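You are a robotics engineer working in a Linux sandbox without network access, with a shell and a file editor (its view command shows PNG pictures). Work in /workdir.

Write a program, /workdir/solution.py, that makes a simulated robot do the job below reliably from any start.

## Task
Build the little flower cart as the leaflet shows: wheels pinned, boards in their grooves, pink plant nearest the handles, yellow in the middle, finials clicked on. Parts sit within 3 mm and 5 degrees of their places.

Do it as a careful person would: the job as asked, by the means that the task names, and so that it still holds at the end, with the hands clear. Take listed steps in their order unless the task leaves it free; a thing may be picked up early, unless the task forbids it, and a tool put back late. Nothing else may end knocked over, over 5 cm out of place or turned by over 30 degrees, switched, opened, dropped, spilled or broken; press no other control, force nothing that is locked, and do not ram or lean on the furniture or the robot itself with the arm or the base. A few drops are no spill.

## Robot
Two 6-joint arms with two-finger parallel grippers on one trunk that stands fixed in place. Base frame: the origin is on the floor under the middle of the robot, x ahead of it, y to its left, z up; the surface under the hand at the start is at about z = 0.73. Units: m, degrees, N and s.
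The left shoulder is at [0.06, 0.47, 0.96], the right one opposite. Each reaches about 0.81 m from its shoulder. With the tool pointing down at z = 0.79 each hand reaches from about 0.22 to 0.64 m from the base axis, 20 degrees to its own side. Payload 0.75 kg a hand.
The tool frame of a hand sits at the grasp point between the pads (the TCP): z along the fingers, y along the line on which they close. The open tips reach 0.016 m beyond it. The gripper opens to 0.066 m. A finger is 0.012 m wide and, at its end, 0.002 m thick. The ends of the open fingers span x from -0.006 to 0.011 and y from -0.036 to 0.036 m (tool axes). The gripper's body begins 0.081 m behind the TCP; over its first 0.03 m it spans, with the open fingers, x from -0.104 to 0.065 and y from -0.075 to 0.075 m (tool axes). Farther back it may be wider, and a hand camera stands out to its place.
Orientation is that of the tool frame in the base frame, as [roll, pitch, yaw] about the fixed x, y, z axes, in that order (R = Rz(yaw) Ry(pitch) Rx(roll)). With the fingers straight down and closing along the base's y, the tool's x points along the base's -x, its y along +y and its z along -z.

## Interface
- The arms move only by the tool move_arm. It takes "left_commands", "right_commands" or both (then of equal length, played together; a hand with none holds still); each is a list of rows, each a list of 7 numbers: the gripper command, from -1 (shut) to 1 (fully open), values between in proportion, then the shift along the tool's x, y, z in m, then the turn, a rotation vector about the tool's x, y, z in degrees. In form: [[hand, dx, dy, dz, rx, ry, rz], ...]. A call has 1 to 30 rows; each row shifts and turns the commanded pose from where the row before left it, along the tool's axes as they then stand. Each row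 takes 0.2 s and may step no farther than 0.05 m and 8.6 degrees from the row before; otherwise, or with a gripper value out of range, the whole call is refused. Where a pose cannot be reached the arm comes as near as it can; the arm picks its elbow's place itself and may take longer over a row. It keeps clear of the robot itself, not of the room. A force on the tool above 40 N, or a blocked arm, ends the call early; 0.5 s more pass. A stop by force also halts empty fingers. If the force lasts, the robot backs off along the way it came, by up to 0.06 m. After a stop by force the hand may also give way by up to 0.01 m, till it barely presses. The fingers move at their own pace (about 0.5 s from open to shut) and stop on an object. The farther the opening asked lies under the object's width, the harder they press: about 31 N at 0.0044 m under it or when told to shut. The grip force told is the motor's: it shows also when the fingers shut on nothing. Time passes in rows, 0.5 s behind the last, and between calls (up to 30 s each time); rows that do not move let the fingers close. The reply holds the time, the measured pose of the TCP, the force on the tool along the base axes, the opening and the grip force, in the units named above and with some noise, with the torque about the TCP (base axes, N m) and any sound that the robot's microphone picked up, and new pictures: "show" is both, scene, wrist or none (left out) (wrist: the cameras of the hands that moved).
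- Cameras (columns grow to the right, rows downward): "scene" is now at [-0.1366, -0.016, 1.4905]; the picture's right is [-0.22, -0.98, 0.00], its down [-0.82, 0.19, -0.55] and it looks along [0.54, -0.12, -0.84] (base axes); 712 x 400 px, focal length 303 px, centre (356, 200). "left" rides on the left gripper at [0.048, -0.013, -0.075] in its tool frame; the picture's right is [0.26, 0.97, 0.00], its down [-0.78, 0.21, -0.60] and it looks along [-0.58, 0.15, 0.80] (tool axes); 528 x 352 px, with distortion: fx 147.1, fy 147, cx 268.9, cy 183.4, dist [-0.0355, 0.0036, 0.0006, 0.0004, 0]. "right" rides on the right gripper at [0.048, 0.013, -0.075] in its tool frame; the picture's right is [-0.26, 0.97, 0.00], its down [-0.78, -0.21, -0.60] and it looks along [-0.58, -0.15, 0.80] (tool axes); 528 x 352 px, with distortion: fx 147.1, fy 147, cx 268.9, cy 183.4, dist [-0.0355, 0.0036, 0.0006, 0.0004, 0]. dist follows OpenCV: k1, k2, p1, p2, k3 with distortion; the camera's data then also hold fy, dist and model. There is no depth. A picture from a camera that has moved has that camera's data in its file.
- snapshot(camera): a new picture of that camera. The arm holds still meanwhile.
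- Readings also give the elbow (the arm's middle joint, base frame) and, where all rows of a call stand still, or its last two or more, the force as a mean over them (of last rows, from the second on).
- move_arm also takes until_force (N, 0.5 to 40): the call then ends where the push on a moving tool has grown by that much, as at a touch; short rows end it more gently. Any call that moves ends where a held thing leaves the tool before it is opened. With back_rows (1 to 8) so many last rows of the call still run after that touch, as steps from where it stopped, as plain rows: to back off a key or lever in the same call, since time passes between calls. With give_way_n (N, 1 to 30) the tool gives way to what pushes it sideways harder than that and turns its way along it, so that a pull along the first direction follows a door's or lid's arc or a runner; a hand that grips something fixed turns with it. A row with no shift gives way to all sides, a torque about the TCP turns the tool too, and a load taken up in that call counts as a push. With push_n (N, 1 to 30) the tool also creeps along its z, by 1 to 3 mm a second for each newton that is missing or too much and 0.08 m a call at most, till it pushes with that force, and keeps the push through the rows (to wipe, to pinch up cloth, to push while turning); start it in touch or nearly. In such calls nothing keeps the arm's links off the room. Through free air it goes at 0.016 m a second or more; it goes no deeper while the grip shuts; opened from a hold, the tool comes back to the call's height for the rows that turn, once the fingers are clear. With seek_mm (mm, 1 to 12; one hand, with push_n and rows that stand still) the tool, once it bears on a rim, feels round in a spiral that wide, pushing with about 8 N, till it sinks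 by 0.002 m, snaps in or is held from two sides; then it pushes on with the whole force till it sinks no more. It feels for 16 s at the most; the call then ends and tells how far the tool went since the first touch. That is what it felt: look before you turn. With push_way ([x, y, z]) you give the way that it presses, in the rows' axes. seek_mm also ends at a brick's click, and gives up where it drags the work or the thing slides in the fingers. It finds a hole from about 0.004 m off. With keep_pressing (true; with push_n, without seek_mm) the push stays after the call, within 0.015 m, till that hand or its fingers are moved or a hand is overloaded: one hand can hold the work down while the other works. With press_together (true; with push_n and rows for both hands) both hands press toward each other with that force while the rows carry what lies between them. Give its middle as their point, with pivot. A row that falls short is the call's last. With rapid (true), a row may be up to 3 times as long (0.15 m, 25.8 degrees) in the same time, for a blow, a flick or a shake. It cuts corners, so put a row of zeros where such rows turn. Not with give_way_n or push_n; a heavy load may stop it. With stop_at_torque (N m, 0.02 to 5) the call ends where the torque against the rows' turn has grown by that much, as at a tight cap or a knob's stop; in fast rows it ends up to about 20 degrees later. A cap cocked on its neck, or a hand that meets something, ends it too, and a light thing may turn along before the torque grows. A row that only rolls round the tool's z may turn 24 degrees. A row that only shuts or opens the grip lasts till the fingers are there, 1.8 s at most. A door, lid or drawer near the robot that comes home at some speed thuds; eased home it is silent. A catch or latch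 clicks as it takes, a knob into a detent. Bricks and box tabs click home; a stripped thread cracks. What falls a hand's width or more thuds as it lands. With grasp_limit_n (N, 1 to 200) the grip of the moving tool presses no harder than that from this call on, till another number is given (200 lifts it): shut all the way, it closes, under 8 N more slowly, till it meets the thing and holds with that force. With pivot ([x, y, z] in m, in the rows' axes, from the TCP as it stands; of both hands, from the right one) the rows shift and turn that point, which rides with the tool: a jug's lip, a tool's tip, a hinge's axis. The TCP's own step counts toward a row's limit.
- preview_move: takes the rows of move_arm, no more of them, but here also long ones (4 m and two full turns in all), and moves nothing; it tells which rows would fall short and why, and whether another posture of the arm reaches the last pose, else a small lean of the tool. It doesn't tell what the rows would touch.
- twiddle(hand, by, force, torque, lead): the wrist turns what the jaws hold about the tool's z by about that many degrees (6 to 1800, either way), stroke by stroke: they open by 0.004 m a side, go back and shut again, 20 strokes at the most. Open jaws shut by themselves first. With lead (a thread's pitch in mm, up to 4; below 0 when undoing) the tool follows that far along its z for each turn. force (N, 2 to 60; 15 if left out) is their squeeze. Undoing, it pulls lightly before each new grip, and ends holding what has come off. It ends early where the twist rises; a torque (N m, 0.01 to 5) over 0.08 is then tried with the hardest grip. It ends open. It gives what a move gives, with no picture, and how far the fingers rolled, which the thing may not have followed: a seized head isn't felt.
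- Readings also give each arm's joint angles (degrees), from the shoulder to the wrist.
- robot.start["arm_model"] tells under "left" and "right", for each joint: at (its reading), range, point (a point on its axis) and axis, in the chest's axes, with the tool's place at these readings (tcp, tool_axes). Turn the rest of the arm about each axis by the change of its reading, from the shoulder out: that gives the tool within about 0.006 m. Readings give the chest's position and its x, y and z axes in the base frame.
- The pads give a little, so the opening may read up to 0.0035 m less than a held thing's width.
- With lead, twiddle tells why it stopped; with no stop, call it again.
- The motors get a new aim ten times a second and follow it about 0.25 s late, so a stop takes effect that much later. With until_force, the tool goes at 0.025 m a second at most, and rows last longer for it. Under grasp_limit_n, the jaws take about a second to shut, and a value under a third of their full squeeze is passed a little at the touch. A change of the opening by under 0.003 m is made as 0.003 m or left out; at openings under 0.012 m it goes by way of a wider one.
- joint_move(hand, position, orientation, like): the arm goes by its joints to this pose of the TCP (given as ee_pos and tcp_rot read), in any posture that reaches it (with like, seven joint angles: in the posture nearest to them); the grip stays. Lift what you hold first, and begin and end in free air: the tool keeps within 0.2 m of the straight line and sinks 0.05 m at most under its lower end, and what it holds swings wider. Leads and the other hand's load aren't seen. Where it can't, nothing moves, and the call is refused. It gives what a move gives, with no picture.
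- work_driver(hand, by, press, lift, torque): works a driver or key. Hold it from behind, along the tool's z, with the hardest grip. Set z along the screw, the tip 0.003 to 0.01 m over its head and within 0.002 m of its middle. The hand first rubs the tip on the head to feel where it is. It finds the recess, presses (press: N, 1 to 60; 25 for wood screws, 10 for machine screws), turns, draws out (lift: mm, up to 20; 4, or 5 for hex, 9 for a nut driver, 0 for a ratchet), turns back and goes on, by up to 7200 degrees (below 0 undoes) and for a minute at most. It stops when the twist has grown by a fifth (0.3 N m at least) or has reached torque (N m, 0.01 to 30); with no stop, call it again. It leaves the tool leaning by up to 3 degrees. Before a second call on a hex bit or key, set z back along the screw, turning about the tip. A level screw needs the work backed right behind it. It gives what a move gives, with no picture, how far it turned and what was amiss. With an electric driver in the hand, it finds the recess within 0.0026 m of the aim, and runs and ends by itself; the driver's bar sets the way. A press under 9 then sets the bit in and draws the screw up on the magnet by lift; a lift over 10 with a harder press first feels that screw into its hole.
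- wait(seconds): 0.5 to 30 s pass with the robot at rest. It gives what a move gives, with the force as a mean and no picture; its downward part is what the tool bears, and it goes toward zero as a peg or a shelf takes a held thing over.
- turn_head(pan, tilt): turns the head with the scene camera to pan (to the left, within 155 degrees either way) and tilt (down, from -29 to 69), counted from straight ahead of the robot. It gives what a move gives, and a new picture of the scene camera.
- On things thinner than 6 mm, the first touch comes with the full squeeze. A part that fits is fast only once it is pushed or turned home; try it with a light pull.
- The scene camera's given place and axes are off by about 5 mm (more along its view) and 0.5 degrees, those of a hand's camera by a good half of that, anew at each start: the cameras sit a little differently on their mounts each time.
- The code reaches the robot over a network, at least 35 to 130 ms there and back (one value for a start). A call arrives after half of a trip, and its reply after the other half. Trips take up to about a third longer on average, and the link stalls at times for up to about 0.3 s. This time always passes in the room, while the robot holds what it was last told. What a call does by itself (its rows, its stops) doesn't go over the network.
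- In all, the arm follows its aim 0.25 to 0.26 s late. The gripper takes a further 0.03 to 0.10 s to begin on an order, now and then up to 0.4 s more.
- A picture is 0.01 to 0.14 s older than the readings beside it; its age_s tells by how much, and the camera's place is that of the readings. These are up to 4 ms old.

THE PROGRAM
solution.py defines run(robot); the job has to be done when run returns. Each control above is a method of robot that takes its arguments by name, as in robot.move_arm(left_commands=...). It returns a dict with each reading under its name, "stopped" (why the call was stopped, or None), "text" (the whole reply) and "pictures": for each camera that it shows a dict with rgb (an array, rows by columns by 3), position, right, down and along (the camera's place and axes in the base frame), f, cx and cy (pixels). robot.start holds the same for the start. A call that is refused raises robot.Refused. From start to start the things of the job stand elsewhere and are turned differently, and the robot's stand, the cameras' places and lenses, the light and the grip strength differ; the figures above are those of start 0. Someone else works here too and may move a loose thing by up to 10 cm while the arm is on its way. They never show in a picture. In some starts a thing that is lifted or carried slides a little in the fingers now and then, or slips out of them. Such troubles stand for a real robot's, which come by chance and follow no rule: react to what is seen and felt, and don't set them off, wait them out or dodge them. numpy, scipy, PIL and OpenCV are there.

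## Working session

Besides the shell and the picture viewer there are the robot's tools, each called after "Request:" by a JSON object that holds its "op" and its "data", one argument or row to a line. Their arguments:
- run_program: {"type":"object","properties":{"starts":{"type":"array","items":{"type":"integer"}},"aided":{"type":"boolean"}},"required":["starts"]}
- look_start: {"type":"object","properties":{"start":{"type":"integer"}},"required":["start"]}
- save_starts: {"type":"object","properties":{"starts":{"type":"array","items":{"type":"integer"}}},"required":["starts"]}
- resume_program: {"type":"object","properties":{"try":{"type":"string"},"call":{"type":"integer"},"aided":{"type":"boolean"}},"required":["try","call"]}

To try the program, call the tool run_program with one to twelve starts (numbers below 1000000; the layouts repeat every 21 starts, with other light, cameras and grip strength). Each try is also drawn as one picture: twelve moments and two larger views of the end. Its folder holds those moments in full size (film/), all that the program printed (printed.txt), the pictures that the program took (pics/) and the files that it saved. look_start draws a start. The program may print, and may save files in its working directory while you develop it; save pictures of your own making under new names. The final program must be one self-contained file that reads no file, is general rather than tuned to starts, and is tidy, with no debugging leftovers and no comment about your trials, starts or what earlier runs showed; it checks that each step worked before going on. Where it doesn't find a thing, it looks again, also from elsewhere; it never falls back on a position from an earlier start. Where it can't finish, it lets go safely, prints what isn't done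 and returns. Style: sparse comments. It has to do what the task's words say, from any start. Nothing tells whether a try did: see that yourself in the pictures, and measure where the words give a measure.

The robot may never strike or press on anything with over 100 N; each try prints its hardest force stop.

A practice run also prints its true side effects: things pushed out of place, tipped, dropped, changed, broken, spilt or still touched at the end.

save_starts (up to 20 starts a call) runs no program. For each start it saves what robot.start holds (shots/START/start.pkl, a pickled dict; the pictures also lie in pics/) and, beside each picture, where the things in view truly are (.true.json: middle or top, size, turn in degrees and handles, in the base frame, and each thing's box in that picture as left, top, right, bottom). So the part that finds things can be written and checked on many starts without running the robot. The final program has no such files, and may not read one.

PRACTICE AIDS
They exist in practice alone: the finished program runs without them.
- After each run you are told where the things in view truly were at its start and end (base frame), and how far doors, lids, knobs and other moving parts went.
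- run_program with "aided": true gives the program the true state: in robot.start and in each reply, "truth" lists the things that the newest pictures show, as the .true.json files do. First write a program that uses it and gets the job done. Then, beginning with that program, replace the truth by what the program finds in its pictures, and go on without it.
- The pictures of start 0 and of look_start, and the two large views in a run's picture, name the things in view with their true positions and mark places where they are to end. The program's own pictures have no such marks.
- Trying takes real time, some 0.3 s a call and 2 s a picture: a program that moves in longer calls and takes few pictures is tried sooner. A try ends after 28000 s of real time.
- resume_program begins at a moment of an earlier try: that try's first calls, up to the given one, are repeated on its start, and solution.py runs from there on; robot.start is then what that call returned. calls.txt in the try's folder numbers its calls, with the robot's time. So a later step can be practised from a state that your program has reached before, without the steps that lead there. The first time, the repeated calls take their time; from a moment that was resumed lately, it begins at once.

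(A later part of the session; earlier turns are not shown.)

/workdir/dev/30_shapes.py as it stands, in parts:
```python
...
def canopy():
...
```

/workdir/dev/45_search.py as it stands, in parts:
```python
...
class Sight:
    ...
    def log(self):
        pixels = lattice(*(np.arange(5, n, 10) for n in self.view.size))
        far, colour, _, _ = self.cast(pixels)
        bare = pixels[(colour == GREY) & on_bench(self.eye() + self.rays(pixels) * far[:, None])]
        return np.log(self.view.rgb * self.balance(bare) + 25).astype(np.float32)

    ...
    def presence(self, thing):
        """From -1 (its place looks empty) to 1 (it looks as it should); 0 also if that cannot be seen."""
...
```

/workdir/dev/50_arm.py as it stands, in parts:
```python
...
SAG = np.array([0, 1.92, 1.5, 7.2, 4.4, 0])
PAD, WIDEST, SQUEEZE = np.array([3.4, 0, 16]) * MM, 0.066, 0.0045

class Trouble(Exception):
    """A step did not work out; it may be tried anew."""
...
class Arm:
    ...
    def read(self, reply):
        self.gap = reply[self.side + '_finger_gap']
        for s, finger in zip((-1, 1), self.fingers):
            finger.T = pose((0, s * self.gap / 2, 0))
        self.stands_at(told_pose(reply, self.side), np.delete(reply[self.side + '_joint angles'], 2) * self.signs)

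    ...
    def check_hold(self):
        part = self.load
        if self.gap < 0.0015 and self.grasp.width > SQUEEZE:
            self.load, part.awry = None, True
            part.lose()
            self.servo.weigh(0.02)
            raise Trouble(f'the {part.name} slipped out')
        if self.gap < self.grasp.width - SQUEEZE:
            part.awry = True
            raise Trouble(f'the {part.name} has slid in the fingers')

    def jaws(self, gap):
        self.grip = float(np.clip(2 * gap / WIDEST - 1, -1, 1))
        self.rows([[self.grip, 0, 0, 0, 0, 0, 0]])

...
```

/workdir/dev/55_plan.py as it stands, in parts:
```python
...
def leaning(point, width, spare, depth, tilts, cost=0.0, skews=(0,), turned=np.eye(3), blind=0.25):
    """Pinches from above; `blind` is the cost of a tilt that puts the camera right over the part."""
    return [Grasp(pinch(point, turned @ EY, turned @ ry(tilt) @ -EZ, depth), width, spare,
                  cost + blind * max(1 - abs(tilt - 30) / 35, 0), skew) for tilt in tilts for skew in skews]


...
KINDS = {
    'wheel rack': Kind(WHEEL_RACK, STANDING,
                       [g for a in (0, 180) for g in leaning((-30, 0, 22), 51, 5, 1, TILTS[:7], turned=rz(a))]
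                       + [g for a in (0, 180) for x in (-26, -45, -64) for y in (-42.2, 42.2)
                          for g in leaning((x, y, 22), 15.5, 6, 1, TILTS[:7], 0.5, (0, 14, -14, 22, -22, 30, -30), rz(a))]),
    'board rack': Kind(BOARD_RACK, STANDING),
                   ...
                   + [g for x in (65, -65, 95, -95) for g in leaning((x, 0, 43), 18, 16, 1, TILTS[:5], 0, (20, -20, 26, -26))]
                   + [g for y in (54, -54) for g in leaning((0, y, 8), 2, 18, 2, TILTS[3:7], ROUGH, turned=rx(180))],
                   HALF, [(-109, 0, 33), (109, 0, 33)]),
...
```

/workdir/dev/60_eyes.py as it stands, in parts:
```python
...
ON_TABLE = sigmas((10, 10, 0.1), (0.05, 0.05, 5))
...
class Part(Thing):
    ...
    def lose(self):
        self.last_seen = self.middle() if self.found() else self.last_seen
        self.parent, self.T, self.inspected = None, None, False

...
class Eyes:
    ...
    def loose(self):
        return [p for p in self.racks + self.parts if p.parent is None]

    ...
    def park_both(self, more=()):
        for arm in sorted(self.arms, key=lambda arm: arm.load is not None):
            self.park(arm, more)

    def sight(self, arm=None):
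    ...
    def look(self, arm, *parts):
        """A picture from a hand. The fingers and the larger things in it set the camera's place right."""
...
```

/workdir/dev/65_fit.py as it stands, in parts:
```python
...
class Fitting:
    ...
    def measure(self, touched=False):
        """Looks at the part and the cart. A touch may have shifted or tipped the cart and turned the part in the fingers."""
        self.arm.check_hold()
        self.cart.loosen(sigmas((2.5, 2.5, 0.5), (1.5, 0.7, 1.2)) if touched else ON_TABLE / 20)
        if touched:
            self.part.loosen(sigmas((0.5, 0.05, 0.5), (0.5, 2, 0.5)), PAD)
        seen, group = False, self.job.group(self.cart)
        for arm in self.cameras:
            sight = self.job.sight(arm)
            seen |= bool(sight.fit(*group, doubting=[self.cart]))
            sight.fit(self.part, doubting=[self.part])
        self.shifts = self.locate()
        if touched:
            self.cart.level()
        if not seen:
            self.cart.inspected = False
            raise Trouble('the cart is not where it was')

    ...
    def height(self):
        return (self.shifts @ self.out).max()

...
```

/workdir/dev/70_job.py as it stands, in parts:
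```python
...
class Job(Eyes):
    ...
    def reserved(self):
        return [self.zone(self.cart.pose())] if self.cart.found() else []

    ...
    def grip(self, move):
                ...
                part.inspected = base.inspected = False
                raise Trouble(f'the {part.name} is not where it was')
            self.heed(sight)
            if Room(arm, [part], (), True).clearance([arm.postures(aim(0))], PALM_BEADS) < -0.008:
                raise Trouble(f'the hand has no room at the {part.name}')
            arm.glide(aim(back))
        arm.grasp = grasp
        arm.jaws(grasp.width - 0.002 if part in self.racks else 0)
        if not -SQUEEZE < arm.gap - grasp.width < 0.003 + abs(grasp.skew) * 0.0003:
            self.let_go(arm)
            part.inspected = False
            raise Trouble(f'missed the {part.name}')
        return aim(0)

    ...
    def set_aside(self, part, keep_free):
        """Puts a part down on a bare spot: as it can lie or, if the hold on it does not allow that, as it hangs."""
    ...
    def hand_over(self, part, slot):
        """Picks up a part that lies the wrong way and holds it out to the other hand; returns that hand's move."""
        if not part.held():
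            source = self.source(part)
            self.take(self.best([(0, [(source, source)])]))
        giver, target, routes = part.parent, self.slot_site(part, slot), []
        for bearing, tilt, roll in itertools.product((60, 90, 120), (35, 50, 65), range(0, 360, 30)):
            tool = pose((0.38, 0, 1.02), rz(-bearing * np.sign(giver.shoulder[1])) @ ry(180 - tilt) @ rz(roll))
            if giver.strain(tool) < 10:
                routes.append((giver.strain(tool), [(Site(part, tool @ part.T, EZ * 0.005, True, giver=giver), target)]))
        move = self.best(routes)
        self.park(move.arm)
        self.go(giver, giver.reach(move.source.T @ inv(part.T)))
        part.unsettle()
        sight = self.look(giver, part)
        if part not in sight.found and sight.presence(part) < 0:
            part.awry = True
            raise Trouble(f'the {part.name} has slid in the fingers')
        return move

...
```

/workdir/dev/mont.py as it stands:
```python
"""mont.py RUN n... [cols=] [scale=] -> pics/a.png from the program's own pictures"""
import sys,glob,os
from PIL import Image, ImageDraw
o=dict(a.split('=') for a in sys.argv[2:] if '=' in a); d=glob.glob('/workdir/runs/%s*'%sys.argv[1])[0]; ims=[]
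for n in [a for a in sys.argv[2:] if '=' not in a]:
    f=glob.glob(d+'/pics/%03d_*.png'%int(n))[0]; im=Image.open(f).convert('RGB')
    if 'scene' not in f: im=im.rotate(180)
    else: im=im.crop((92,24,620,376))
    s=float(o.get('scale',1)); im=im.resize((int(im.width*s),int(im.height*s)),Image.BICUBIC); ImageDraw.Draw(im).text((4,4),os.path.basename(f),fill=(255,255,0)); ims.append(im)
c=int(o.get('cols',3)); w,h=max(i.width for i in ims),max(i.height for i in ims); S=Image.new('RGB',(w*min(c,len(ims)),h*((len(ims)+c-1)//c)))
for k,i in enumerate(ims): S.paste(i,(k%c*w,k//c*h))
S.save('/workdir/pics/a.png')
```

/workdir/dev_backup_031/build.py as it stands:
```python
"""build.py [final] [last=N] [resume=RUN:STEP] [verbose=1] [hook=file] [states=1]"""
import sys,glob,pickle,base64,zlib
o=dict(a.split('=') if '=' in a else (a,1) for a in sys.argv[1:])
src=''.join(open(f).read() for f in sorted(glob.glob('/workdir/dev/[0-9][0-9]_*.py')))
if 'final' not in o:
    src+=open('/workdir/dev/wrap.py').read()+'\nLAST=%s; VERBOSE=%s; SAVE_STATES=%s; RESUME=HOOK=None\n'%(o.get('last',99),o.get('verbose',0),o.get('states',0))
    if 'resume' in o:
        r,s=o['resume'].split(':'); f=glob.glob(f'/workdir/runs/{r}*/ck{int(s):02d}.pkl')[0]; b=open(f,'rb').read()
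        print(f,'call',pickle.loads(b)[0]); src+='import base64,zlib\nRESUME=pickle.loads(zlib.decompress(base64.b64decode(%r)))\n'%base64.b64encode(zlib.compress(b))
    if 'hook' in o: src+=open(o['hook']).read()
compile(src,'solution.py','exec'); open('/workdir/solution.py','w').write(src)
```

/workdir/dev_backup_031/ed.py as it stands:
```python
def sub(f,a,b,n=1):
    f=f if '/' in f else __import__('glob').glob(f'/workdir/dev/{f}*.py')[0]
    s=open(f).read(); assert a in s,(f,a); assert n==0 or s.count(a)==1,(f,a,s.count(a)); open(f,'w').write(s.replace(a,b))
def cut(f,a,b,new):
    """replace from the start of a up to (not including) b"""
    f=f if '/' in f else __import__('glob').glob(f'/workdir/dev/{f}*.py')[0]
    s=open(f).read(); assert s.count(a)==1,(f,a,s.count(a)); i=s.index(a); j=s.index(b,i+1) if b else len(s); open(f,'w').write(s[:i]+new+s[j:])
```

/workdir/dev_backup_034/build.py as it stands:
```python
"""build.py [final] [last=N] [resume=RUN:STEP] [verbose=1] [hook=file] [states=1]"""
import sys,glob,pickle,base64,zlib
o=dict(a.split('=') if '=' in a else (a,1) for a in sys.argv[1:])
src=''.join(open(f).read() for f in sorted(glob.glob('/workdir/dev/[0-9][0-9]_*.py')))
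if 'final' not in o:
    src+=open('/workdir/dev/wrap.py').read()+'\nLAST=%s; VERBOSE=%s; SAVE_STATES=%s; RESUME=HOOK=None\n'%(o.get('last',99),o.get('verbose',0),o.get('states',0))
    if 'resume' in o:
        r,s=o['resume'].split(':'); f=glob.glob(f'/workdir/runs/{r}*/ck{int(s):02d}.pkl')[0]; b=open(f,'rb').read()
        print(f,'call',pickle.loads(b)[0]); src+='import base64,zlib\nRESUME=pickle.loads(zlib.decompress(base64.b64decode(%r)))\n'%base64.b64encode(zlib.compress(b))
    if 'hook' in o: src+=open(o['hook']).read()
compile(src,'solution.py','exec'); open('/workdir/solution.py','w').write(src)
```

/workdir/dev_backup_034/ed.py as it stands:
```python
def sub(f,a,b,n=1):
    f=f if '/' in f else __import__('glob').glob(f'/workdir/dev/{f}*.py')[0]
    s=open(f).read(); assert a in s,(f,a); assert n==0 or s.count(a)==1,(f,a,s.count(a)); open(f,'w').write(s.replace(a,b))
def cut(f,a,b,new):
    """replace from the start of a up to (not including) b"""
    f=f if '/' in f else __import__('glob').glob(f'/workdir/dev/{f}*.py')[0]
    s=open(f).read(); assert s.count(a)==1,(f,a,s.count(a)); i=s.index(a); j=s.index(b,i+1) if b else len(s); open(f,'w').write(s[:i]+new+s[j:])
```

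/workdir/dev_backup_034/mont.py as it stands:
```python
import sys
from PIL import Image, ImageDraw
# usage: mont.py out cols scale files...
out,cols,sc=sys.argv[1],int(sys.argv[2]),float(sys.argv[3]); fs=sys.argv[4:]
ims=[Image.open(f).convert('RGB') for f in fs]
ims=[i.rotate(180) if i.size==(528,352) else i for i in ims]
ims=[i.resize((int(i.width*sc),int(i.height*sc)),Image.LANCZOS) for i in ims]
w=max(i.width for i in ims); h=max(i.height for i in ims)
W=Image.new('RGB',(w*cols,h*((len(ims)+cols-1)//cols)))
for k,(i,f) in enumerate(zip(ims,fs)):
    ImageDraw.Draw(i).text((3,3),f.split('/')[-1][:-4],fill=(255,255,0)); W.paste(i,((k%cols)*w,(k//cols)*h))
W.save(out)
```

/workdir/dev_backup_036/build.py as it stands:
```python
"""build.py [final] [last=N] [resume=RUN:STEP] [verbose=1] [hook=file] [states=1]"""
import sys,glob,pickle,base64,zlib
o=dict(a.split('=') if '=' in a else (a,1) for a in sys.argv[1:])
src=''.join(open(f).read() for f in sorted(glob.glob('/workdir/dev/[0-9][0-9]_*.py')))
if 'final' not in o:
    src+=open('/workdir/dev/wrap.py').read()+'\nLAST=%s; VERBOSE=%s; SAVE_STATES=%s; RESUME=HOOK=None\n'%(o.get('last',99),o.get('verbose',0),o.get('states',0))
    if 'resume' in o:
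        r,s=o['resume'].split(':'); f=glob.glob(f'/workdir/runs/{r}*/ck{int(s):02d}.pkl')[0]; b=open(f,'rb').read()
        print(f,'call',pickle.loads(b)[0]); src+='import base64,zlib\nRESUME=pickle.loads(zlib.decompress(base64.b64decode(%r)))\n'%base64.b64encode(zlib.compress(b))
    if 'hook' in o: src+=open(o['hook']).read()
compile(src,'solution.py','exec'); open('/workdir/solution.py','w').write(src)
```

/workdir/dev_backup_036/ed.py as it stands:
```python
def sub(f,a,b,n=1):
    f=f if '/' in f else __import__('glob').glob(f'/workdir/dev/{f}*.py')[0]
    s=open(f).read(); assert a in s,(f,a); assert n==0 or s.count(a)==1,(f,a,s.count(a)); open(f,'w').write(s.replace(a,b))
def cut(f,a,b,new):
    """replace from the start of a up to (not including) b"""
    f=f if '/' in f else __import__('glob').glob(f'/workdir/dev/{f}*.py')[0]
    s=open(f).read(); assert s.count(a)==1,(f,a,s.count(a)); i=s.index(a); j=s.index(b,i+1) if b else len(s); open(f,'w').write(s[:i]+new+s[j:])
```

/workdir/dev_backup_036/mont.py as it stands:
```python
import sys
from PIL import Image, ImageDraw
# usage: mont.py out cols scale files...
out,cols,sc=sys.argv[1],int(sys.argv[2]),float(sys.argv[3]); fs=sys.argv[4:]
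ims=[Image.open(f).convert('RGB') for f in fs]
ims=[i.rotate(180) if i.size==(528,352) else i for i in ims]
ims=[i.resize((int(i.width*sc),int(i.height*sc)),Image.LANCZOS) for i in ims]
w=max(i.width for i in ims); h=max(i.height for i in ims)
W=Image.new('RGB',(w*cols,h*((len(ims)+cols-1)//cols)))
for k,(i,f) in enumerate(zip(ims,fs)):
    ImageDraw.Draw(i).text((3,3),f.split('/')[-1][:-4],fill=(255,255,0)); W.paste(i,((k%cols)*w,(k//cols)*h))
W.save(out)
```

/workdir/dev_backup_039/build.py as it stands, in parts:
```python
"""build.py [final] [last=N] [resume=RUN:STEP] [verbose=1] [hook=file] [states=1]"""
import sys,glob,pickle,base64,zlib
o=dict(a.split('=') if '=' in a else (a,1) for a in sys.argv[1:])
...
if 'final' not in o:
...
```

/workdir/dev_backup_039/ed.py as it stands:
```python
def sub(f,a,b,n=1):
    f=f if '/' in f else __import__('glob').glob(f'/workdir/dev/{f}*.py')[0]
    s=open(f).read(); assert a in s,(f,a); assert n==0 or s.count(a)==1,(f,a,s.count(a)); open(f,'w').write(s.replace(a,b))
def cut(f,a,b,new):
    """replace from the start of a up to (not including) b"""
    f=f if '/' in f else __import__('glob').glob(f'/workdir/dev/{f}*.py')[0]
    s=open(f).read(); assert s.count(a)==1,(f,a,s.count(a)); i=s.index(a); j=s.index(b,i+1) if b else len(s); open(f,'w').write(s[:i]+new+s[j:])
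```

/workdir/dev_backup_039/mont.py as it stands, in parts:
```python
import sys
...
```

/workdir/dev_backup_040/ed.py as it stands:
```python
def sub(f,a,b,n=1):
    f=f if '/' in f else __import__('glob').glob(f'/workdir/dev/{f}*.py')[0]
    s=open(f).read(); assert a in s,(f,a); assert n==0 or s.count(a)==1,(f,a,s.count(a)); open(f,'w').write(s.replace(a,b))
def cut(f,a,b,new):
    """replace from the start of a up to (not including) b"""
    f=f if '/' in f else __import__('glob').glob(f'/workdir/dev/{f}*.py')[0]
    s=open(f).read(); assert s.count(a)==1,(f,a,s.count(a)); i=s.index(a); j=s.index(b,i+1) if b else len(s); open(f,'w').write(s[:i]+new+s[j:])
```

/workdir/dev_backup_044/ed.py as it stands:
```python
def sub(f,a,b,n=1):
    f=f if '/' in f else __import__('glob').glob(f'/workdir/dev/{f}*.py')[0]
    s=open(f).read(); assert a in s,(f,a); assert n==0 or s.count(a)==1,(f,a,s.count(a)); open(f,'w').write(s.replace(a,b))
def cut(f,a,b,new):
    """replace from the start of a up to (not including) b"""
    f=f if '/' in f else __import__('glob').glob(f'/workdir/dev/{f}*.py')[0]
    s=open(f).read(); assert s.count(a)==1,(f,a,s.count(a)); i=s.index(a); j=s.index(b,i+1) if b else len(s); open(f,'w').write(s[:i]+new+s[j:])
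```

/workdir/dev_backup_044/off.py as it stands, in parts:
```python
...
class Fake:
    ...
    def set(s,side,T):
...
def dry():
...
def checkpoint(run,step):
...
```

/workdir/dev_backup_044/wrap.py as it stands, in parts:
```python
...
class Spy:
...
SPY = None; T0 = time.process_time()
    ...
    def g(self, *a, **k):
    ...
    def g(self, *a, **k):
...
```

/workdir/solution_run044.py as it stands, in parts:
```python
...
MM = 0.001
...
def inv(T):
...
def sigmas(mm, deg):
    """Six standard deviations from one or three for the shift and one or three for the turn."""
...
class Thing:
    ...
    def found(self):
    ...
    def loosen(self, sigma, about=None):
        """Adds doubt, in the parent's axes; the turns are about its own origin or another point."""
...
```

View /workdir/pics/a.png

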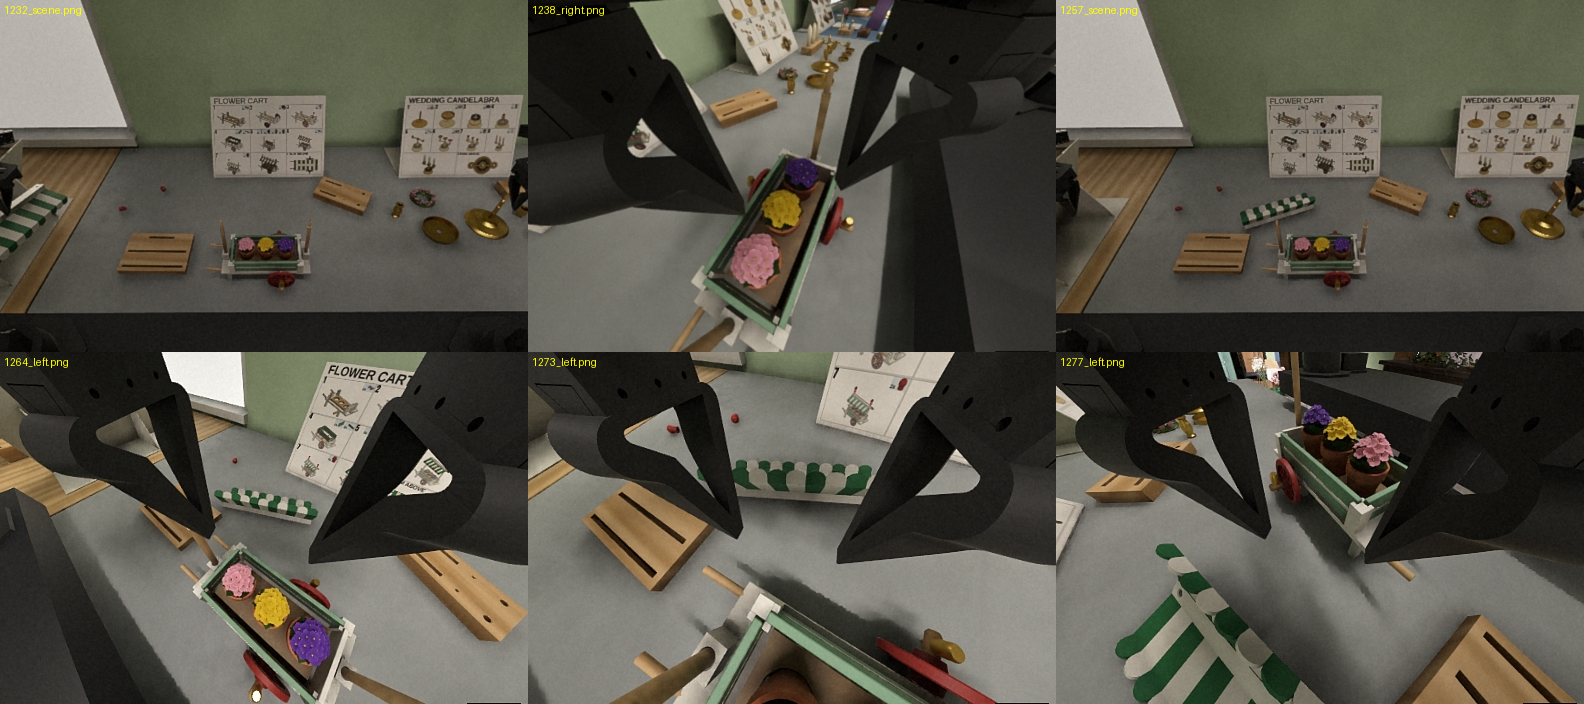

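```bash
cd /workdir; cat > /tmp/hook.py <<'E'
def HOOK(job):
    for a in job.arms:
        a.read(SPY.start); a.command=None; a.load=None; a.grip=1.0
    job.canopy.lose(); job.canopy.awry=True
    for p in job.loose():
        if p.found(): p.loosen(ON_TABLE/2); p.inspected=False
E
python dev/build.py resume=045_start109:14 hook=/tmp/hook.py
```

```text
/workdir/runs/045_start109/ck14.pkl call 1222
```

Request:
{"op": "resume_program", "data": {
  "try": "044_start109",
  "call": 1198,
  "aided": true
}}

```text
start 109: the program ran to its end; ended at 2026 s after 328 calls; force stops 0; side effects: none; picture: runs/046_start109/film.png
truly, at the start (base frame, m): cart chassis middle [0.34, 0.04, 0.777], turned -73.0 degrees; side board middle [0.347, 0.327, 0.755], turned -91.0 degrees; side board middle [0.397, 0.325, 0.755], turned -91.0 degrees; tail board middle [0.447, 0.324, 0.755], turned -91.0 degrees; cart wheel middle [0.616, -0.214, 0.782], turned -117.0 degrees; linch pin middle [0.589, -0.268, 0.756], turned -117.0 degrees; canopy pole middle [0.566, -0.312, 0.813], turned -117.0 degrees; cart wheel middle [0.67, -0.242, 0.782], turned -117.0 degrees; canopy pole middle [0.62, -0.339, 0.813], turned -117.0 degrees; striped canopy middle [0.598, 0.217, 0.754], turned -78.0 degrees; pink potted plant middle [0.583, 0.033, 0.766], turned 100.0 degrees; yellow potted plant middle [0.34, -0.259, 0.766], turned -6.0 degrees; purple potted plant middle [0.477, -0.276, 0.766], turned -2.0 degrees; ball finial middle [0.576, 0.495, 0.739], turned -61.0 degrees; wheel rack middle [0.623, -0.268, 0.743], turned -117.0 degrees; column sleeve middle [0.545, -0.435, 0.757], turned -90.0 degrees
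truly, at the end (base frame, m): cart chassis middle [0.352, 0.022, 0.777], turned -90.0 degrees; side board middle [0.31, 0.001, 0.805], turned -90.0 degrees; side board middle [0.394, 0.002, 0.805], turned -90.0 degrees; tail board middle [0.352, 0.091, 0.805], turned 0.0 degrees; cart wheel middle [0.414, -0.039, 0.768], turned -90.0 degrees; linch pin middle [0.272, -0.039, 0.774], turned -48.0 degrees; canopy pole middle [0.352, -0.108, 0.863], turned -88.0 degrees; cart wheel middle [0.291, -0.039, 0.768], turned -90.0 degrees; linch pin middle [0.433, -0.038, 0.774], turned 60.0 degrees; striped canopy middle [0.353, 0.001, 0.907], turned 90.0 degrees; pink potted plant middle [0.352, 0.053, 0.822], turned 179.0 degrees; yellow potted plant middle [0.353, 0.001, 0.822], turned 64.0 degrees; purple potted plant middle [0.351, -0.052, 0.822], turned 45.0 degrees; ball finial middle [0.352, 0.11, 0.944], turned 156.0 degrees; ball finial middle [0.352, -0.108, 0.944], turned 157.0 degrees; flower dish middle [0.475, -0.55, 0.738], turned -90.0 degrees
The flower cart is built.
```

```bash
cd /workdir; grep -v "^  @" runs/046_start109/log.txt | cut -c1-170 | head -50
```

```text
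#1222 0s STEP 14 cpu 1
#1223 0s find canopy [561.1 152.7 774.9 | 144.0 -0.0 -67.7]
#1229 1548s find chassis [350.9 0.9 730.0 | -0.0 0.0 -90.0]
#1238 1571s TAKE canopy left cost 6.9 g326 skew 0 [561.4 151.0 775.0 | 144.0 -0.0 -67.8] tilt 46 46
#1250 1585s gap 2.0
#1260 1600s TAKE canopy right cost 2.5 g42 skew 0 [327.2 -3.6 1014.6 | -179.4 76.1 90.4] tilt 58 42
#1274 1620s gap 17.2
#1294 1663s watch 2 162
#1298 1665s measure [[-0.3,0.5,10.7],[-0.3,-1.2,11.4]] doubt 1.10
#1304 1671s measure [[-0.4,1.2,4.1],[-0.4,0.1,3.6]] doubt 0.96
#1314 1679s touch [[-0.7,0.2,-4.1],[-0.7,1.4,-4.9]] 
#1322 1686s touch [[-0.7,-0.,-23.5],[-0.7,1.8,-24.5]] 
#1335 1710s RELEASED canopy [[-0.7,-0.,0.5],[-0.7,1.8,-0.5]] [0.0 0.2 153.1 | 0.0 0.0 180.0]
#1335 1710s STEP 15 cpu 27
#1345 1730s find finial [578.5 494.2 738.6 | 0.0 81.0 118.9]
#1349 1737s find finial [672.8 376.2 738.6 | -0.0 81.0 -141.6]
#1349 1737s TAKE finial left cost 1.8 g3 skew 0 [672.8 376.2 738.6 | -0.0 81.0 -141.6] tilt 41 40
#1355 1751s TRUTH leaflet [833.,-10.,863.] -90.0
#1363 1757s gap 16.8
#1375 1784s watch 2 160
#1379 1787s measure [[2.3,5.4,10.9]] doubt 0.94
#1384 1791s measure [[0.,0.,3.8]] doubt 0.79
#1393 1798s touch [[0.5,0.7,-4.3]] 
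#1398 1803s touch [[-0.,0.7,-6.7]] 
#1411 1823s RELEASED finial [[-0.,0.7,1.3]] [108.9 0.0 61.4 | 0.1 -0.0 -120.0]
#1411 1823s STEP 16 cpu 37
#1412 1823s TAKE finial left cost 2.2 g16 skew 0 [578.4 494.3 738.6 | 0.0 81.0 118.9] tilt 17 64
#1425 1843s gap 16.8
#1437 1870s watch 2 87
#1441 1873s measure [[-1.,2.1,10.3]] doubt 1.00
#1446 1877s measure [[-0.5,1.7,3.3]] doubt 0.71
#1456 1885s touch [[-0.7,0.5,-4.1]] 
#1461 1890s touch [[-0.3,-0.,-7.2]] 
#1474 1908s RELEASED finial [[-0.3,-0.,0.8]] [-109.1 0.0 61.4 | 0.1 0.6 70.1]
#1474 1908s STEP 17 cpu 47
#1499 1946s press l 3 [0.2,0.6,-0.1] [0.0, 0.6, 6.5] 13.1
#1501 1948s press l 6 [-0.1,0.8,0.2] [3.6, -4.5, 11.4] 13.3
#1503 1950s press l 9 [0.2,0.4,0.3] [-1.9, 1.8, 8.7] 13.3
#1505 1951s press l 12 [-0.,0.8,0.6] [3.7, -4.4, 16.2] 13.4
#1507 1953s press l 15 [-0.1,0.2,0.4] [1.7, -3.0, 14.4] 13.4
#1508 1954s SOUND ['heard: snap']
#1509 1955s press r 3 [-0.3,0.1,-0.5] [-0.6, -0.5, 5.1] 13.1
#1511 1957s press r 6 [-0.7,-0.1,-0.1] [2.5, 2.4, 10.2] 13.3
#1513 1959s press r 9 [-0.5,0.1,0.1] [-1.6, -1.8, 9.5] 13.4
#1515 1961s press r 12 [-0.7,-0.1,0.2] [1.9, 2.7, 13.4] 13.4
#1517 1962s press r 15 [-0.4,0.2,0.6] [-0.4, -1.5, 13.9] 13.6
#1519 1964s press r 18 [-0.1,0.2,0.7] [0.9, 0.7, 17.3] 13.6
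#1520 1965s SOUND ['heard: snap']
#1521 1966s press r 0 [0.2,0.5,1.1] [0.0, 1.6, 1.4] 13.9
#1527 1971s press l 0 [0.5,0.1,1.5] [2.0, -3.1, 0.4] 13.9
```

View /workdir/runs/046_start109/film.png

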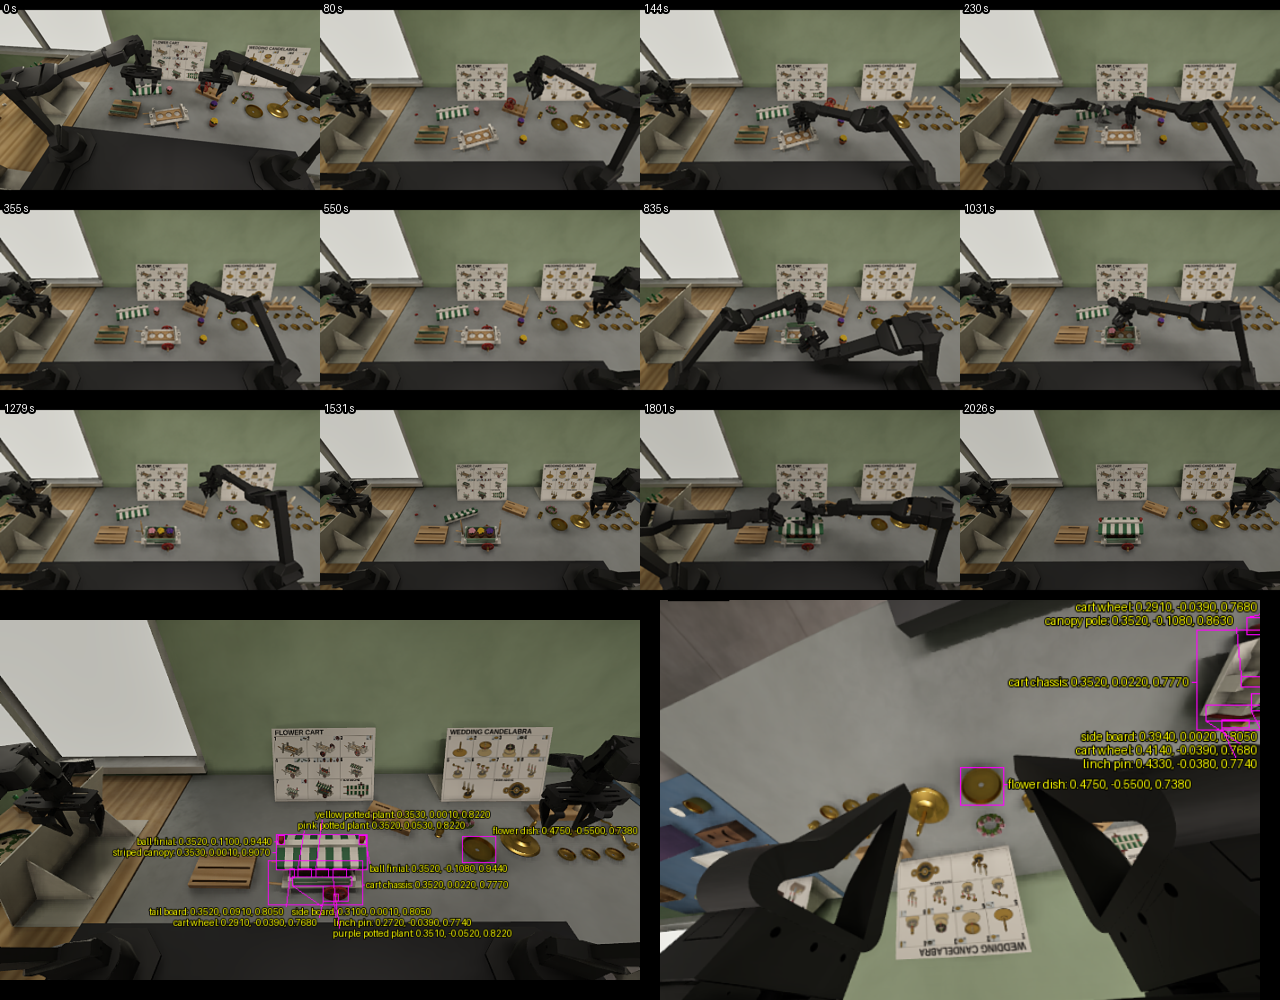

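```bash
cd /workdir; cat > /tmp/ed1.py <<'E'
exec(open('/workdir/dev/ed.py').read())
sub('50',"        if self.gap < 0.0015 and self.grasp.width > SQUEEZE:\n","        if self.gap < SHUT:\n")
sub('50',"PAD, WIDEST, SQUEEZE = np.array([3.4, 0, 16]) * MM, 0.066, 0.0045","PAD, WIDEST, SHUT, SQUEEZE = np.array([3.4, 0, 16]) * MM, 0.066, 0.001, 0.0045")
sub('55',"leaning((0, y, 8), 2, 18, 2,","leaning((0, y, 8), 3, 17, 2,")
sub('70',"        if not -SQUEEZE < arm.gap - grasp.width < 0.003 + abs(grasp.skew) * 0.0003:","        if not max(grasp.width - SQUEEZE, SHUT) < arm.gap < grasp.width + 0.003 + abs(grasp.skew) * 0.0003:")
sub('70',"""        sight = self.look(giver, part)
        if part not in sight.found and sight.presence(part) < 0:
            part.awry = True
            raise Trouble(f'the {part.name} has slid in the fingers')
""","""        self.look(giver, part)
""")
E
python /tmp/ed1.py; ls runs/044_start109/pics/*.png | xargs -n1 basename | awk -F_ '$1>1150 && $1<1240' | sort -n | tr '\n' ' '; grep -h "not where it was" runs/04[0-5]*/printed.txt | sort | uniq -c
```

```text
1155_scene.png 1165_left.png 1169_left.png 1182_left.png 1187_left.png 1189_right.png 1192_left.png 1194_right.png 1203_left.png 1205_right.png 1212_left.png 1214_right.png 1232_scene.png 1233_scene.png 1238_right.png       1 Trouble with bringing the chassis within reach: the pink plant is not where it was
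      2 Trouble with bringing the chassis within reach: the purple plant is not where it was
      1 Trouble with fitting a canopy: the canopy is not where it was
      1 Trouble with fitting a canopy: the cart is not where it was
      2 Trouble with fitting a finial: the finial is not where it was
      2 Trouble with fitting a linch pin: the cart is not where it was
      1 Trouble with fitting a linch pin: the linch pin is not where it was
      1 Trouble with fitting a yellow plant: the canopy is not where it was
      2 Trouble with fitting a yellow plant: the yellow plant is not where it was
```

```bash
cd /workdir; python dev/mont.py 044_start109 1187 1189 1203 1205 1212 1214 cols=3; grep -l "cart is not where it was" runs/04[0-5]*/printed.txt
```

```text
runs/044_start105/printed.txt
runs/044_start109/printed.txt
runs/045_start108/printed.txt
```

View /workdir/pics/a.png

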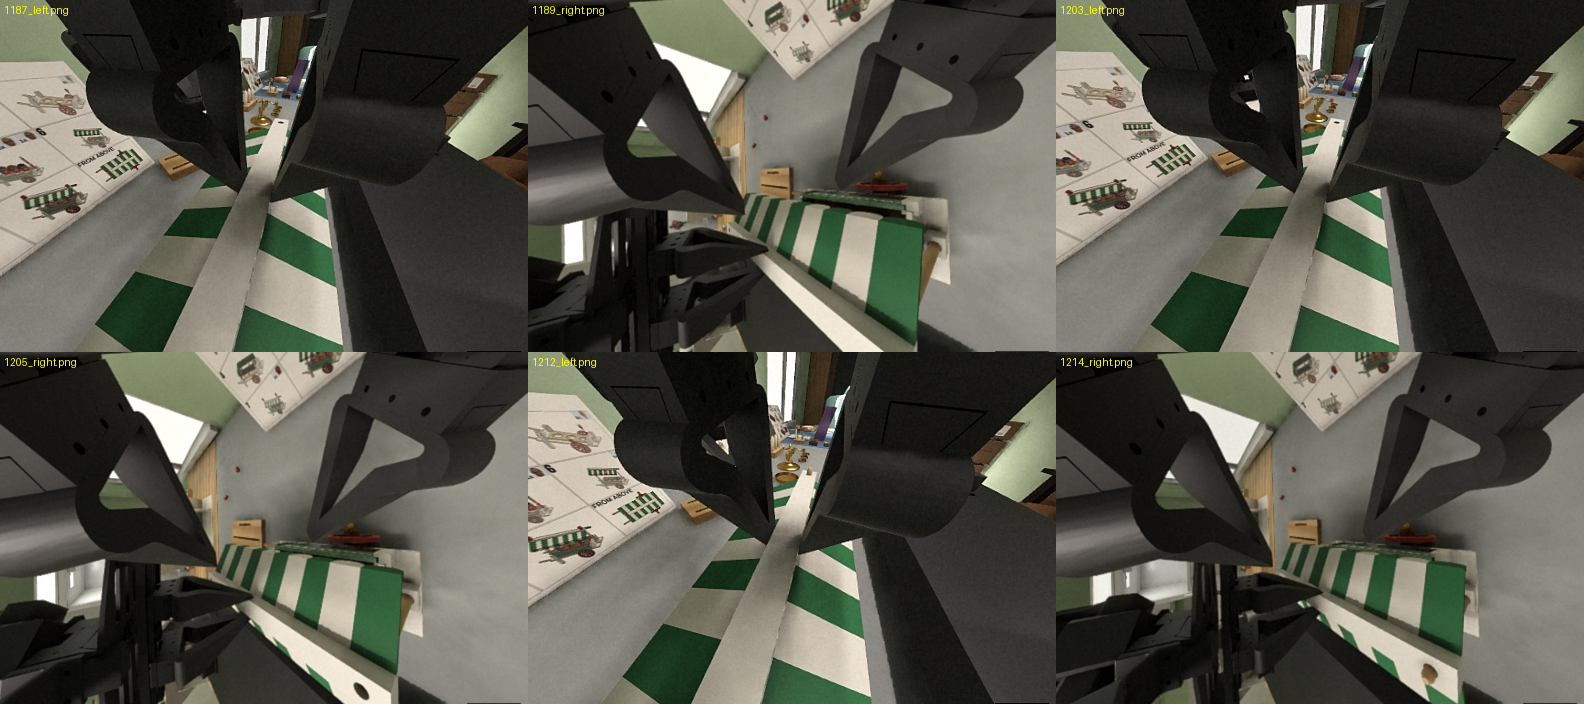

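```bash
cd /workdir; grep -B14 -A8 "RECOVER the cart is not" runs/045_start108/log.txt | cut -c1-260; grep -c "RECOVER the cart is not" runs/03*/log.txt runs/04*/log.txt | grep -v ":0"
```

```text
  @735 right: {no 0.65>0.66} boardR 0.83/42~1.2 canopy 0.77/179~1.1 chassi 0.83/301~0.6 !wheel 0.32/191~0.5 wheel 0.52/7~0.6 !side 0.36/8~1.1 side 0.64/11~1.1 tail 0.74/7~1.1 ; {no 0.45>0.55} linch 0.45/23~0.4 ;
  @740 right: {no 0.55>0.56} chassi 0.81/300~0.1 !wheel 0.23/190~0.1 !wheel 0.18/7~0.0 ; {no 0.49>0.72} linch 0.49/23~0.1 ;
  @742 left: chassi 0.88/427~1.4 !wheel 0.35/144~1.4 !wheel 0.29/11~1.6 ; {no 0.25>0.45} !linch 0.25/22~1.1 ;
#742 1120s measure [[-1.3,-0.3,11.5]] doubt 2.29
  @746 right: {no 0.56>0.56} chassi 0.83/256~0.2 !wheel 0.27/179~0.2 !wheel 0.37/6~0.2 ; {no 0.36>0.48} !linch 0.36/23~0.0 ;
  @748 left: chassi 0.88/434~0.3 !wheel 0.37/137~0.2 !wheel 0.36/12~0.2 ; {no 0.25>0.53} !linch 0.25/20~0.6 ;
#748 1124s measure [[0.2,0.2,3.8]] doubt 2.29
  @763 right: {no 0.53>0.53} chassi 0.80/227~0.3 !wheel 0.26/164~0.3 !wheel 0.27/12~0.3 ; {no 0.51>0.70} linch 0.51/28~0.1 ;
  @765 left: chassi 0.87/436~0.3 !wheel 0.35/130~0.2 !wheel 0.28/11~0.2 ; {no 0.19>0.42} !linch 0.19/19~1.2 ;
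#765 1138s touch [[-1.1,1.4,-2.6]] 
#772 1143s TRUTH linch pin [281.,-38.,789.] -6.0
#772 1143s TRUTH cart wheel [298.,-38.,781.] -85.0
  @772 right: {no 0.16>0.19} !chassi 0.21/212~3.3 !wheel 0.11/157~3.5 !wheel 0.12/20~3.4 ; {no 0.38>0.43} !linch 0.38/25~0.1 ;
  @774 left: {no 0.27>0.26} !chassi 0.25/466~5.7 !wheel 0.35/120~6.9 !wheel 0.09/14~6.7 ; {no 0.50>0.48} linch 0.50/16~0.7 ;
#781 1150s RECOVER the cart is not where it was
  @790 scene: (wheel 0.68) (board 0.63) (canopy 0.59) (chassi 0.43) (pink 0.58) (yellow 0.46) (purple 0.52) (finial 0.29) (finial 0.30)
  @791 scene: (wheel 0.69) (board 0.63) (canopy 0.58) (chassi 0.44) (pink 0.57) (yellow 0.46) (purple 0.51) (finial 0.28) (finial 0.33)
  @796 left: f0.99 {BOLD 0.57>0.87} wheelR 0.98/85~3.2 canopy 0.99/145~1.0 chassi 0.85/431~5.1 pink 0.91/12~3.0 yellow 0.94/16~3.6 purple 0.93/20~3.3 wheel 0.76/38~5.7 pole 0.82/24~3.3 wheel 0.64/48~4.1 pole 0.54/18~3.6 ; (chassi 0.51) <chassi [120.6, 68.9]> c
  @801 right: wheelR 0.85/47~1.0 pink 0.76/96~1.2 yellow 0.87/84~0.7 purple 0.77/71~1.0 pole 1.00/12~0.5 ; {no 0.64>0.65} linch 0.64/28~0.2 ;
  @817 right: f1.00 wheelR 0.87/54~0.2 pink 0.75/67~0.3 yellow 0.85/91~0.2 purple 0.82/76~0.2 pole 0.90/10~0.2 ; linch 0.85/23~0.1 ;
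#817 1223s TAKE linch pin right cost 5.2 g2 skew 0 [399.1 -280.2 735.7 | 19.8 90.0 0.0] tilt 42 48
  @825 right: f1.00 wheelR 0.87/48~0.3 pink 0.69/79~0.3 yellow 0.84/88~0.4 purple 0.82/78~0.3 pole 1.00/16~0.3 ; linch 0.91/23~0.3 ; (linch 0.56)
#834 1248s gap 10.4
runs/039_start61/log.txt:1
runs/045_start108/log.txt:1
```

```bash
cd /workdir; cat > /tmp/st.py <<'E'
import glob,re
for f in sorted(glob.glob('/workdir/runs/03[5-9]_*/log.txt')+glob.glob('/workdir/runs/04*/log.txt')):
    cur=None
    for l in open(f):
        m=re.search(r'TAKE (.*) (left|right) cost \S+ g(\d+)',l)
        if m: cur=dict(name=m[1],g=m[3],t=0,ev=[],held=False) if m[1] in('linch pin','finial') else None
        if cur is None: continue
        if ' gap ' in l: cur['held']=True
        if cur['held']:
            for m in re.finditer(r'\{(no|BOLD) (\S+)>(\S+)\} (!?)(linch|finial) \S+/(\d+)',l):
                if m[1]=='BOLD' or float(m[3])-float(m[2])>0.05+2/int(m[6]) and float(m[3])>0.55: cur['ev'].append('%s%d:%s>%s'%('B' if m[1]=='BOLD' else '',cur['t'],m[2],m[3]))
        if 'touch' in l: cur['t']+=1
        if 'RELEASED' in l or 'RECOVER' in l:
            if cur['ev'] or cur['t']>4: print(f.split('/')[3],cur['name'][:6],'g'+cur['g'],'touches',cur['t'],'REL' if 'RELEASED' in l else 'REC',' '.join(cur['ev'])[:150])
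            cur=None
E
python /tmp/st.py; cat runs/03[5-9]_*/log.txt runs/04*/log.txt | grep -c "RELEASED linch"
```

```text
035_start23 linch  g6 touches 2 REL 0:0.35>0.56
035_start26 linch  g1 touches 2 REL 0:0.50>0.84 1:0.46>0.88
035_start26 finial g0 touches 2 REL 1:0.59>0.79
035_start30 linch  g1 touches 2 REL 1:0.24>0.58
035_start30 linch  g8 touches 7 REL 0:0.59>0.74 0:0.58>0.73 0:0.37>0.72 0:0.14>0.64 0:0.61>0.75 0:0.24>0.60 1:0.41>0.67 2:0.26>0.65 3:0.45>0.81 3:0.35>0.58 4:0.45>0.67 5:0.42>0.79
035_start30 linch  g1 touches 2 REL 0:0.46>0.68 0:0.47>0.65
035_start33 linch  g6 touches 2 REL 0:0.30>0.58
035_start33 finial g16 touches 2 REL 0:0.56>0.75 0:0.62>0.75 0:0.61>0.80
035_start34 linch  g1 touches 2 REL 0:0.31>0.62
035_start34 finial g16 touches 2 REL B0:0.60>0.77 0:0.55>0.81 2:0.49>0.64
035_start36 linch  g6 touches 2 REL 2:0.51>0.70
035_start36 linch  g1 touches 2 REL 0:0.46>0.64
035_start36 finial g16 touches 2 REL 0:0.56>0.87
035_start39 linch  g6 touches 2 REL 1:0.33>0.62 2:0.41>0.73
035_start42 linch  g6 touches 2 REL 0:0.46>0.62 0:0.42>0.56 2:0.62>0.82
035_start42 finial g15 touches 2 REL 0:0.50>0.65
035_start50 linch  g6 touches 2 REL 2:0.60>0.83 2:0.53>0.70
035_start50 finial g3 touches 2 REL 1:0.50>0.81
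036_start0 linch  g5 touches 2 REL 1:0.42>0.58
036_start11 linch  g0 touches 2 REL 1:0.50>0.83
036_start11 linch  g8 touches 2 REL 0:0.50>0.73
036_start14 linch  g1 touches 2 REL 0:0.40>0.66
036_start14 linch  g8 touches 2 REL 0:0.44>0.64 2:0.41>0.97 2:0.62>0.85
036_start3 linch  g16 touches 2 REL 0:0.27>0.57 0:0.30>0.62 1:0.33>0.59
036_start3 linch  g7 touches 2 REL 1:0.44>0.64 2:0.30>0.72
038_start1 linch  g3 touches 2 REL 0:0.44>0.57 0:0.27>0.61 0:0.48>0.73
038_start10 linch  g3 touches 2 REL 1:0.38>0.58 2:0.51>0.81
038_start13 linch  g1 touches 2 REL 0:0.47>0.74
038_start13 linch  g8 touches 2 REL 0:0.62>0.83 0:0.52>0.70 0:0.56>0.70
038_start13 finial g2 touches 2 REL B0:0.49>0.69
038_start16 linch  g8 touches 3 REL 2:0.64>0.82
038_start4 linch  g15 touches 2 REL 0:0.61>0.81 0:0.24>0.58 0:0.50>0.73
038_start4 linch  g8 touches 2 REL 0:0.61>0.81
038_start7 finial g8 touches 24 REC 0:0.42>0.71 10:0.30>0.63 16:0.19>0.56 21:0.25>0.63
038_start7 finial g8 touches 24 REC 0:0.47>0.69 B6:0.24>0.50 6:0.45>0.59
039_start47 linch  g11 touches 2 REL 0:0.43>0.66
039_start47 linch  g1 touches 2 REL B0:0.65>0.93 1:0.39>0.64
039_start47 finial g0 touches 2 REL 0:0.65>0.91 0:0.61>0.81 0:0.40>0.69
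039_start49 linch  g6 touches 2 REL 2:0.40>0.56
039_start49 linch  g3 touches 2 REL 0:0.26>0.72
039_start49 finial g2 touches 2 REL 0:0.45>0.66 0:0.50>0.66 B0:0.06>1.00
039_start54 linch  g6 touches 2 REL 2:0.38>0.70
039_start54 linch  g2 touches 2 REL 0:0.46>0.97 0:0.31>0.80 0:0.42>0.60
039_start54 finial g16 touches 2 REL 0:0.53>0.75 0:0.50>0.79
039_start55 linch  g5 touches 2 REL 2:0.47>0.82
039_start59 linch  g6 touches 2 REL 1:0.35>0.59 2:0.62>0.81
039_start59 finial g3 touches 2 REL 0:0.62>0.91
039_start59 finial g1 touches 1 REL 0:0.65>0.78
039_start61 linch  g1 touches 2 REL 0:0.27>0.59
039_start61 linch  g8 touches 1 REC 0:0.49>0.63 0:0.53>0.70 B0:0.35>0.80 B0:0.16>0.73 0:0.14>0.85 0:0.18>0.56
039_start61 linch  g1 touches 2 REL 0:0.39>0.62 1:0.53>0.73
039_start61 finial g14 touches 2 REL B0:0.18>0.81 0:0.51>0.90 0:0.44>0.77
039_start64 linch  g6 touches 2 REL 0:0.47>0.65
039_start64 linch  g3 touches 2 REL 0:0.52>0.71
039_start71 linch  g3 touches 2 REL 0:0.60>0.80 2:0.36>0.68
041_start20 linch  g7 touches 2 REL 0:0.36>0.57 0:0.16>0.61 1:0.38>0.58
041_start78 linch  g1 touches 2 REL 0:0.33>0.61 1:0.37>0.62
043_start20 linch  g8 touches 2 REL 0:0.48>0.65
043_start20 linch  g14 touches 2 REL B0:0.12>0.75
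043_start20 finial g3 touches 2 REL 2:0.64>0.81
043_start41 linch  g8 touches 2 REL 0:0.51>0.67 0:0.44>0.65 2:0.53>0.71
043_start41 finial g3 touches 2 REL 2:0.63>0.89
043_start62 linch  g1 touches 2 REL 0:0.43>0.75
043_start62 linch  g7 touches 2 REL 0:0.18>0.57
043_start68 linch  g11 touches 1 REC 0:0.33>0.73 0:0.47>0.67 0:0.53>0.79 0:0.47>0.97
043_start68 linch  g1 touches 2 REL 0:0.57>0.69 1:0.43>0.59
043_start70 linch  g6 touches 2 REL 0:0.45>0.60 2:0.54>0.79
043_start70 linch  g5 touches 2 REL 2:0.26>0.56
043_start70 finial g3 touches 1 REL B0:0.28>0.93 0:0.58>0.82 1:0.56>0.83
043_start74 linch  g5 touches 2 REL 2:0.58>0.87
043_start74 linch  g0 touches 2 REL 0:0.37>0.58 0:0.41>0.60
043_start75 linch  g6 touches 2 REL 2:0.30>0.89
043_start75 linch  g2 touches 2 REL 0:0.44>0.68
043_start75 finial g16 touches 2 REL B0:0.08>0.64 0:0.61>0.74
043_start78 linch  g6 touches 2 REL 2:0.58>0.88
043_start78 linch  g1 touches 2 REL 0:0.43>0.60
043_start78 finial g16 touches 2 REL 0:0.49>0.67
043_start82 linch  g8 touches 2 REL 0:0.48>0.64
043_start82 linch  g1 touches 3 REL 1:0.51>0.64
043_start82 finial g14 touches 2 REL 0:0.63>0.94
043_start82 finial g3 touches 2 REL 0:0.54>0.96
043_start85 linch  g6 touches 2 REL 1:0.36>0.61
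043_start85 linch  g3 touches 2 REL 1:0.46>0.63
043_start85 finial g3 touches 2 REL 2:0.61>0.95
043_start90 linch  g6 touches 2 REL 2:0.42>0.65
043_start90 finial g15 touches 2 REL B0:0.20>0.80
045_start105 finial g15 touches 2 REL 0:0.62>1.00 0:0.64>0.92
045_start108 linch  g8 touches 2 REL 0:0.49>0.68
045_start108 linch  g1 touches 1 REC 0:0.49>0.72 0:0.51>0.70
045_start108 linch  g2 touches 3 REL 0:0.66>0.88
045_start109 finial g15 touches 2 REL 0:0.41>0.99 0:0.36>0.85 0:0.35>0.99 1:0.46>0.72
045_start109 finial g16 touches 2 REL 0:0.55>0.76
046_start109 finial g3 touches 2 REL B0:0.61>0.94
046_start109 finial g16 touches 2 REL 0:0.56>0.75 0:0.43>0.71
103
```

```bash
cd /workdir; cat > /tmp/ed1.py <<'E'
exec(open('/workdir/dev/ed.py').read())
sub('65',"        if not seen:\n","        if not seen and self.height() > self.slot.drop:\n")
E
python /tmp/ed1.py; cat > /tmp/t5.py <<'E'
exec(open('/workdir/dev/off.py').read())
dry()
# anything held in any way can be put down
for name,step in (('linch pin',4),('finial',15),('wheel',2),('side board',7),('pole',12),('canopy',14),('pink plant',9)):
    job0=checkpoint('045_start109',step); kind=KINDS[name]; bad=[]; t=time.time()
    G=[g for g in range(len(kind.grasps)) if kind.balanced[g]]
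    G=G[::max(1,len(G)//9)]+G[-1:]
    for g in G:
        job=checkpoint('045_start109',step); LOGF=open('/dev/null','w')
        part=[p for p in job.parts if p.name==name][0]; arm=job.arms[g%2]; job.park_both()
        arm.grasp=kind.grasps[g]; part.set(arm,inv(arm.grasp.held),sigmas(1,1),PAD); arm.load=part; SPY.robot.width=arm.grasp.width; arm.jaws(0)
        try:
            job.set_aside(part,job.reserved()); bad.append('%d%s'%(g,'' if part.found() else 'a'))
        except Trouble as e: bad.append('%d:%s'%(g,e))
    print(name,bad,'%.0f'%(time.time()-t),flush=True)
E
python /tmp/t5.py 2>&1 | cut -c1-300
```

```text
linch pin ['0', '7a', '14', '21', '28', '35', '42', '49', '56', '63', '70', '70'] 93
finial ['0', '7', '14', '21', '28', '35', '42a', '49', '56', '63', '66a'] 36
wheel ['0', '1', '2', '3', '4', '5', '6', '7', '8', '9', '10', '11', '11'] 19
side board ['0:no hand can get at the side board', '5', '10:no hand can get at the side board', '15', '20:no hand can get at the side board', '25', '30:no hand can get at the side board', '35a', '40:no hand can get at the side board', '45a', '50:no hand can get at the side board', '50:no hand can ge
pole ['0a', '6', '12', '18a', '24a', '30a', '36a', '42a', '48a', '54:no hand can get at the pole', '59'] 37
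canopy ['0:no hand can get at the canopy', '28:no hand can get at the canopy', '56:no hand can get at the canopy', '84:no hand can get at the canopy', '112:no hand can get at the canopy', '140:no hand can get at the canopy', '168:no hand can get at the canopy', '196:no hand can get at the canopy', '
pink plant ['0', '1', '2', '3', '4', '5', '6', '7', '8', '9', '10', '11', '12', '13', '14', '14'] 13
```

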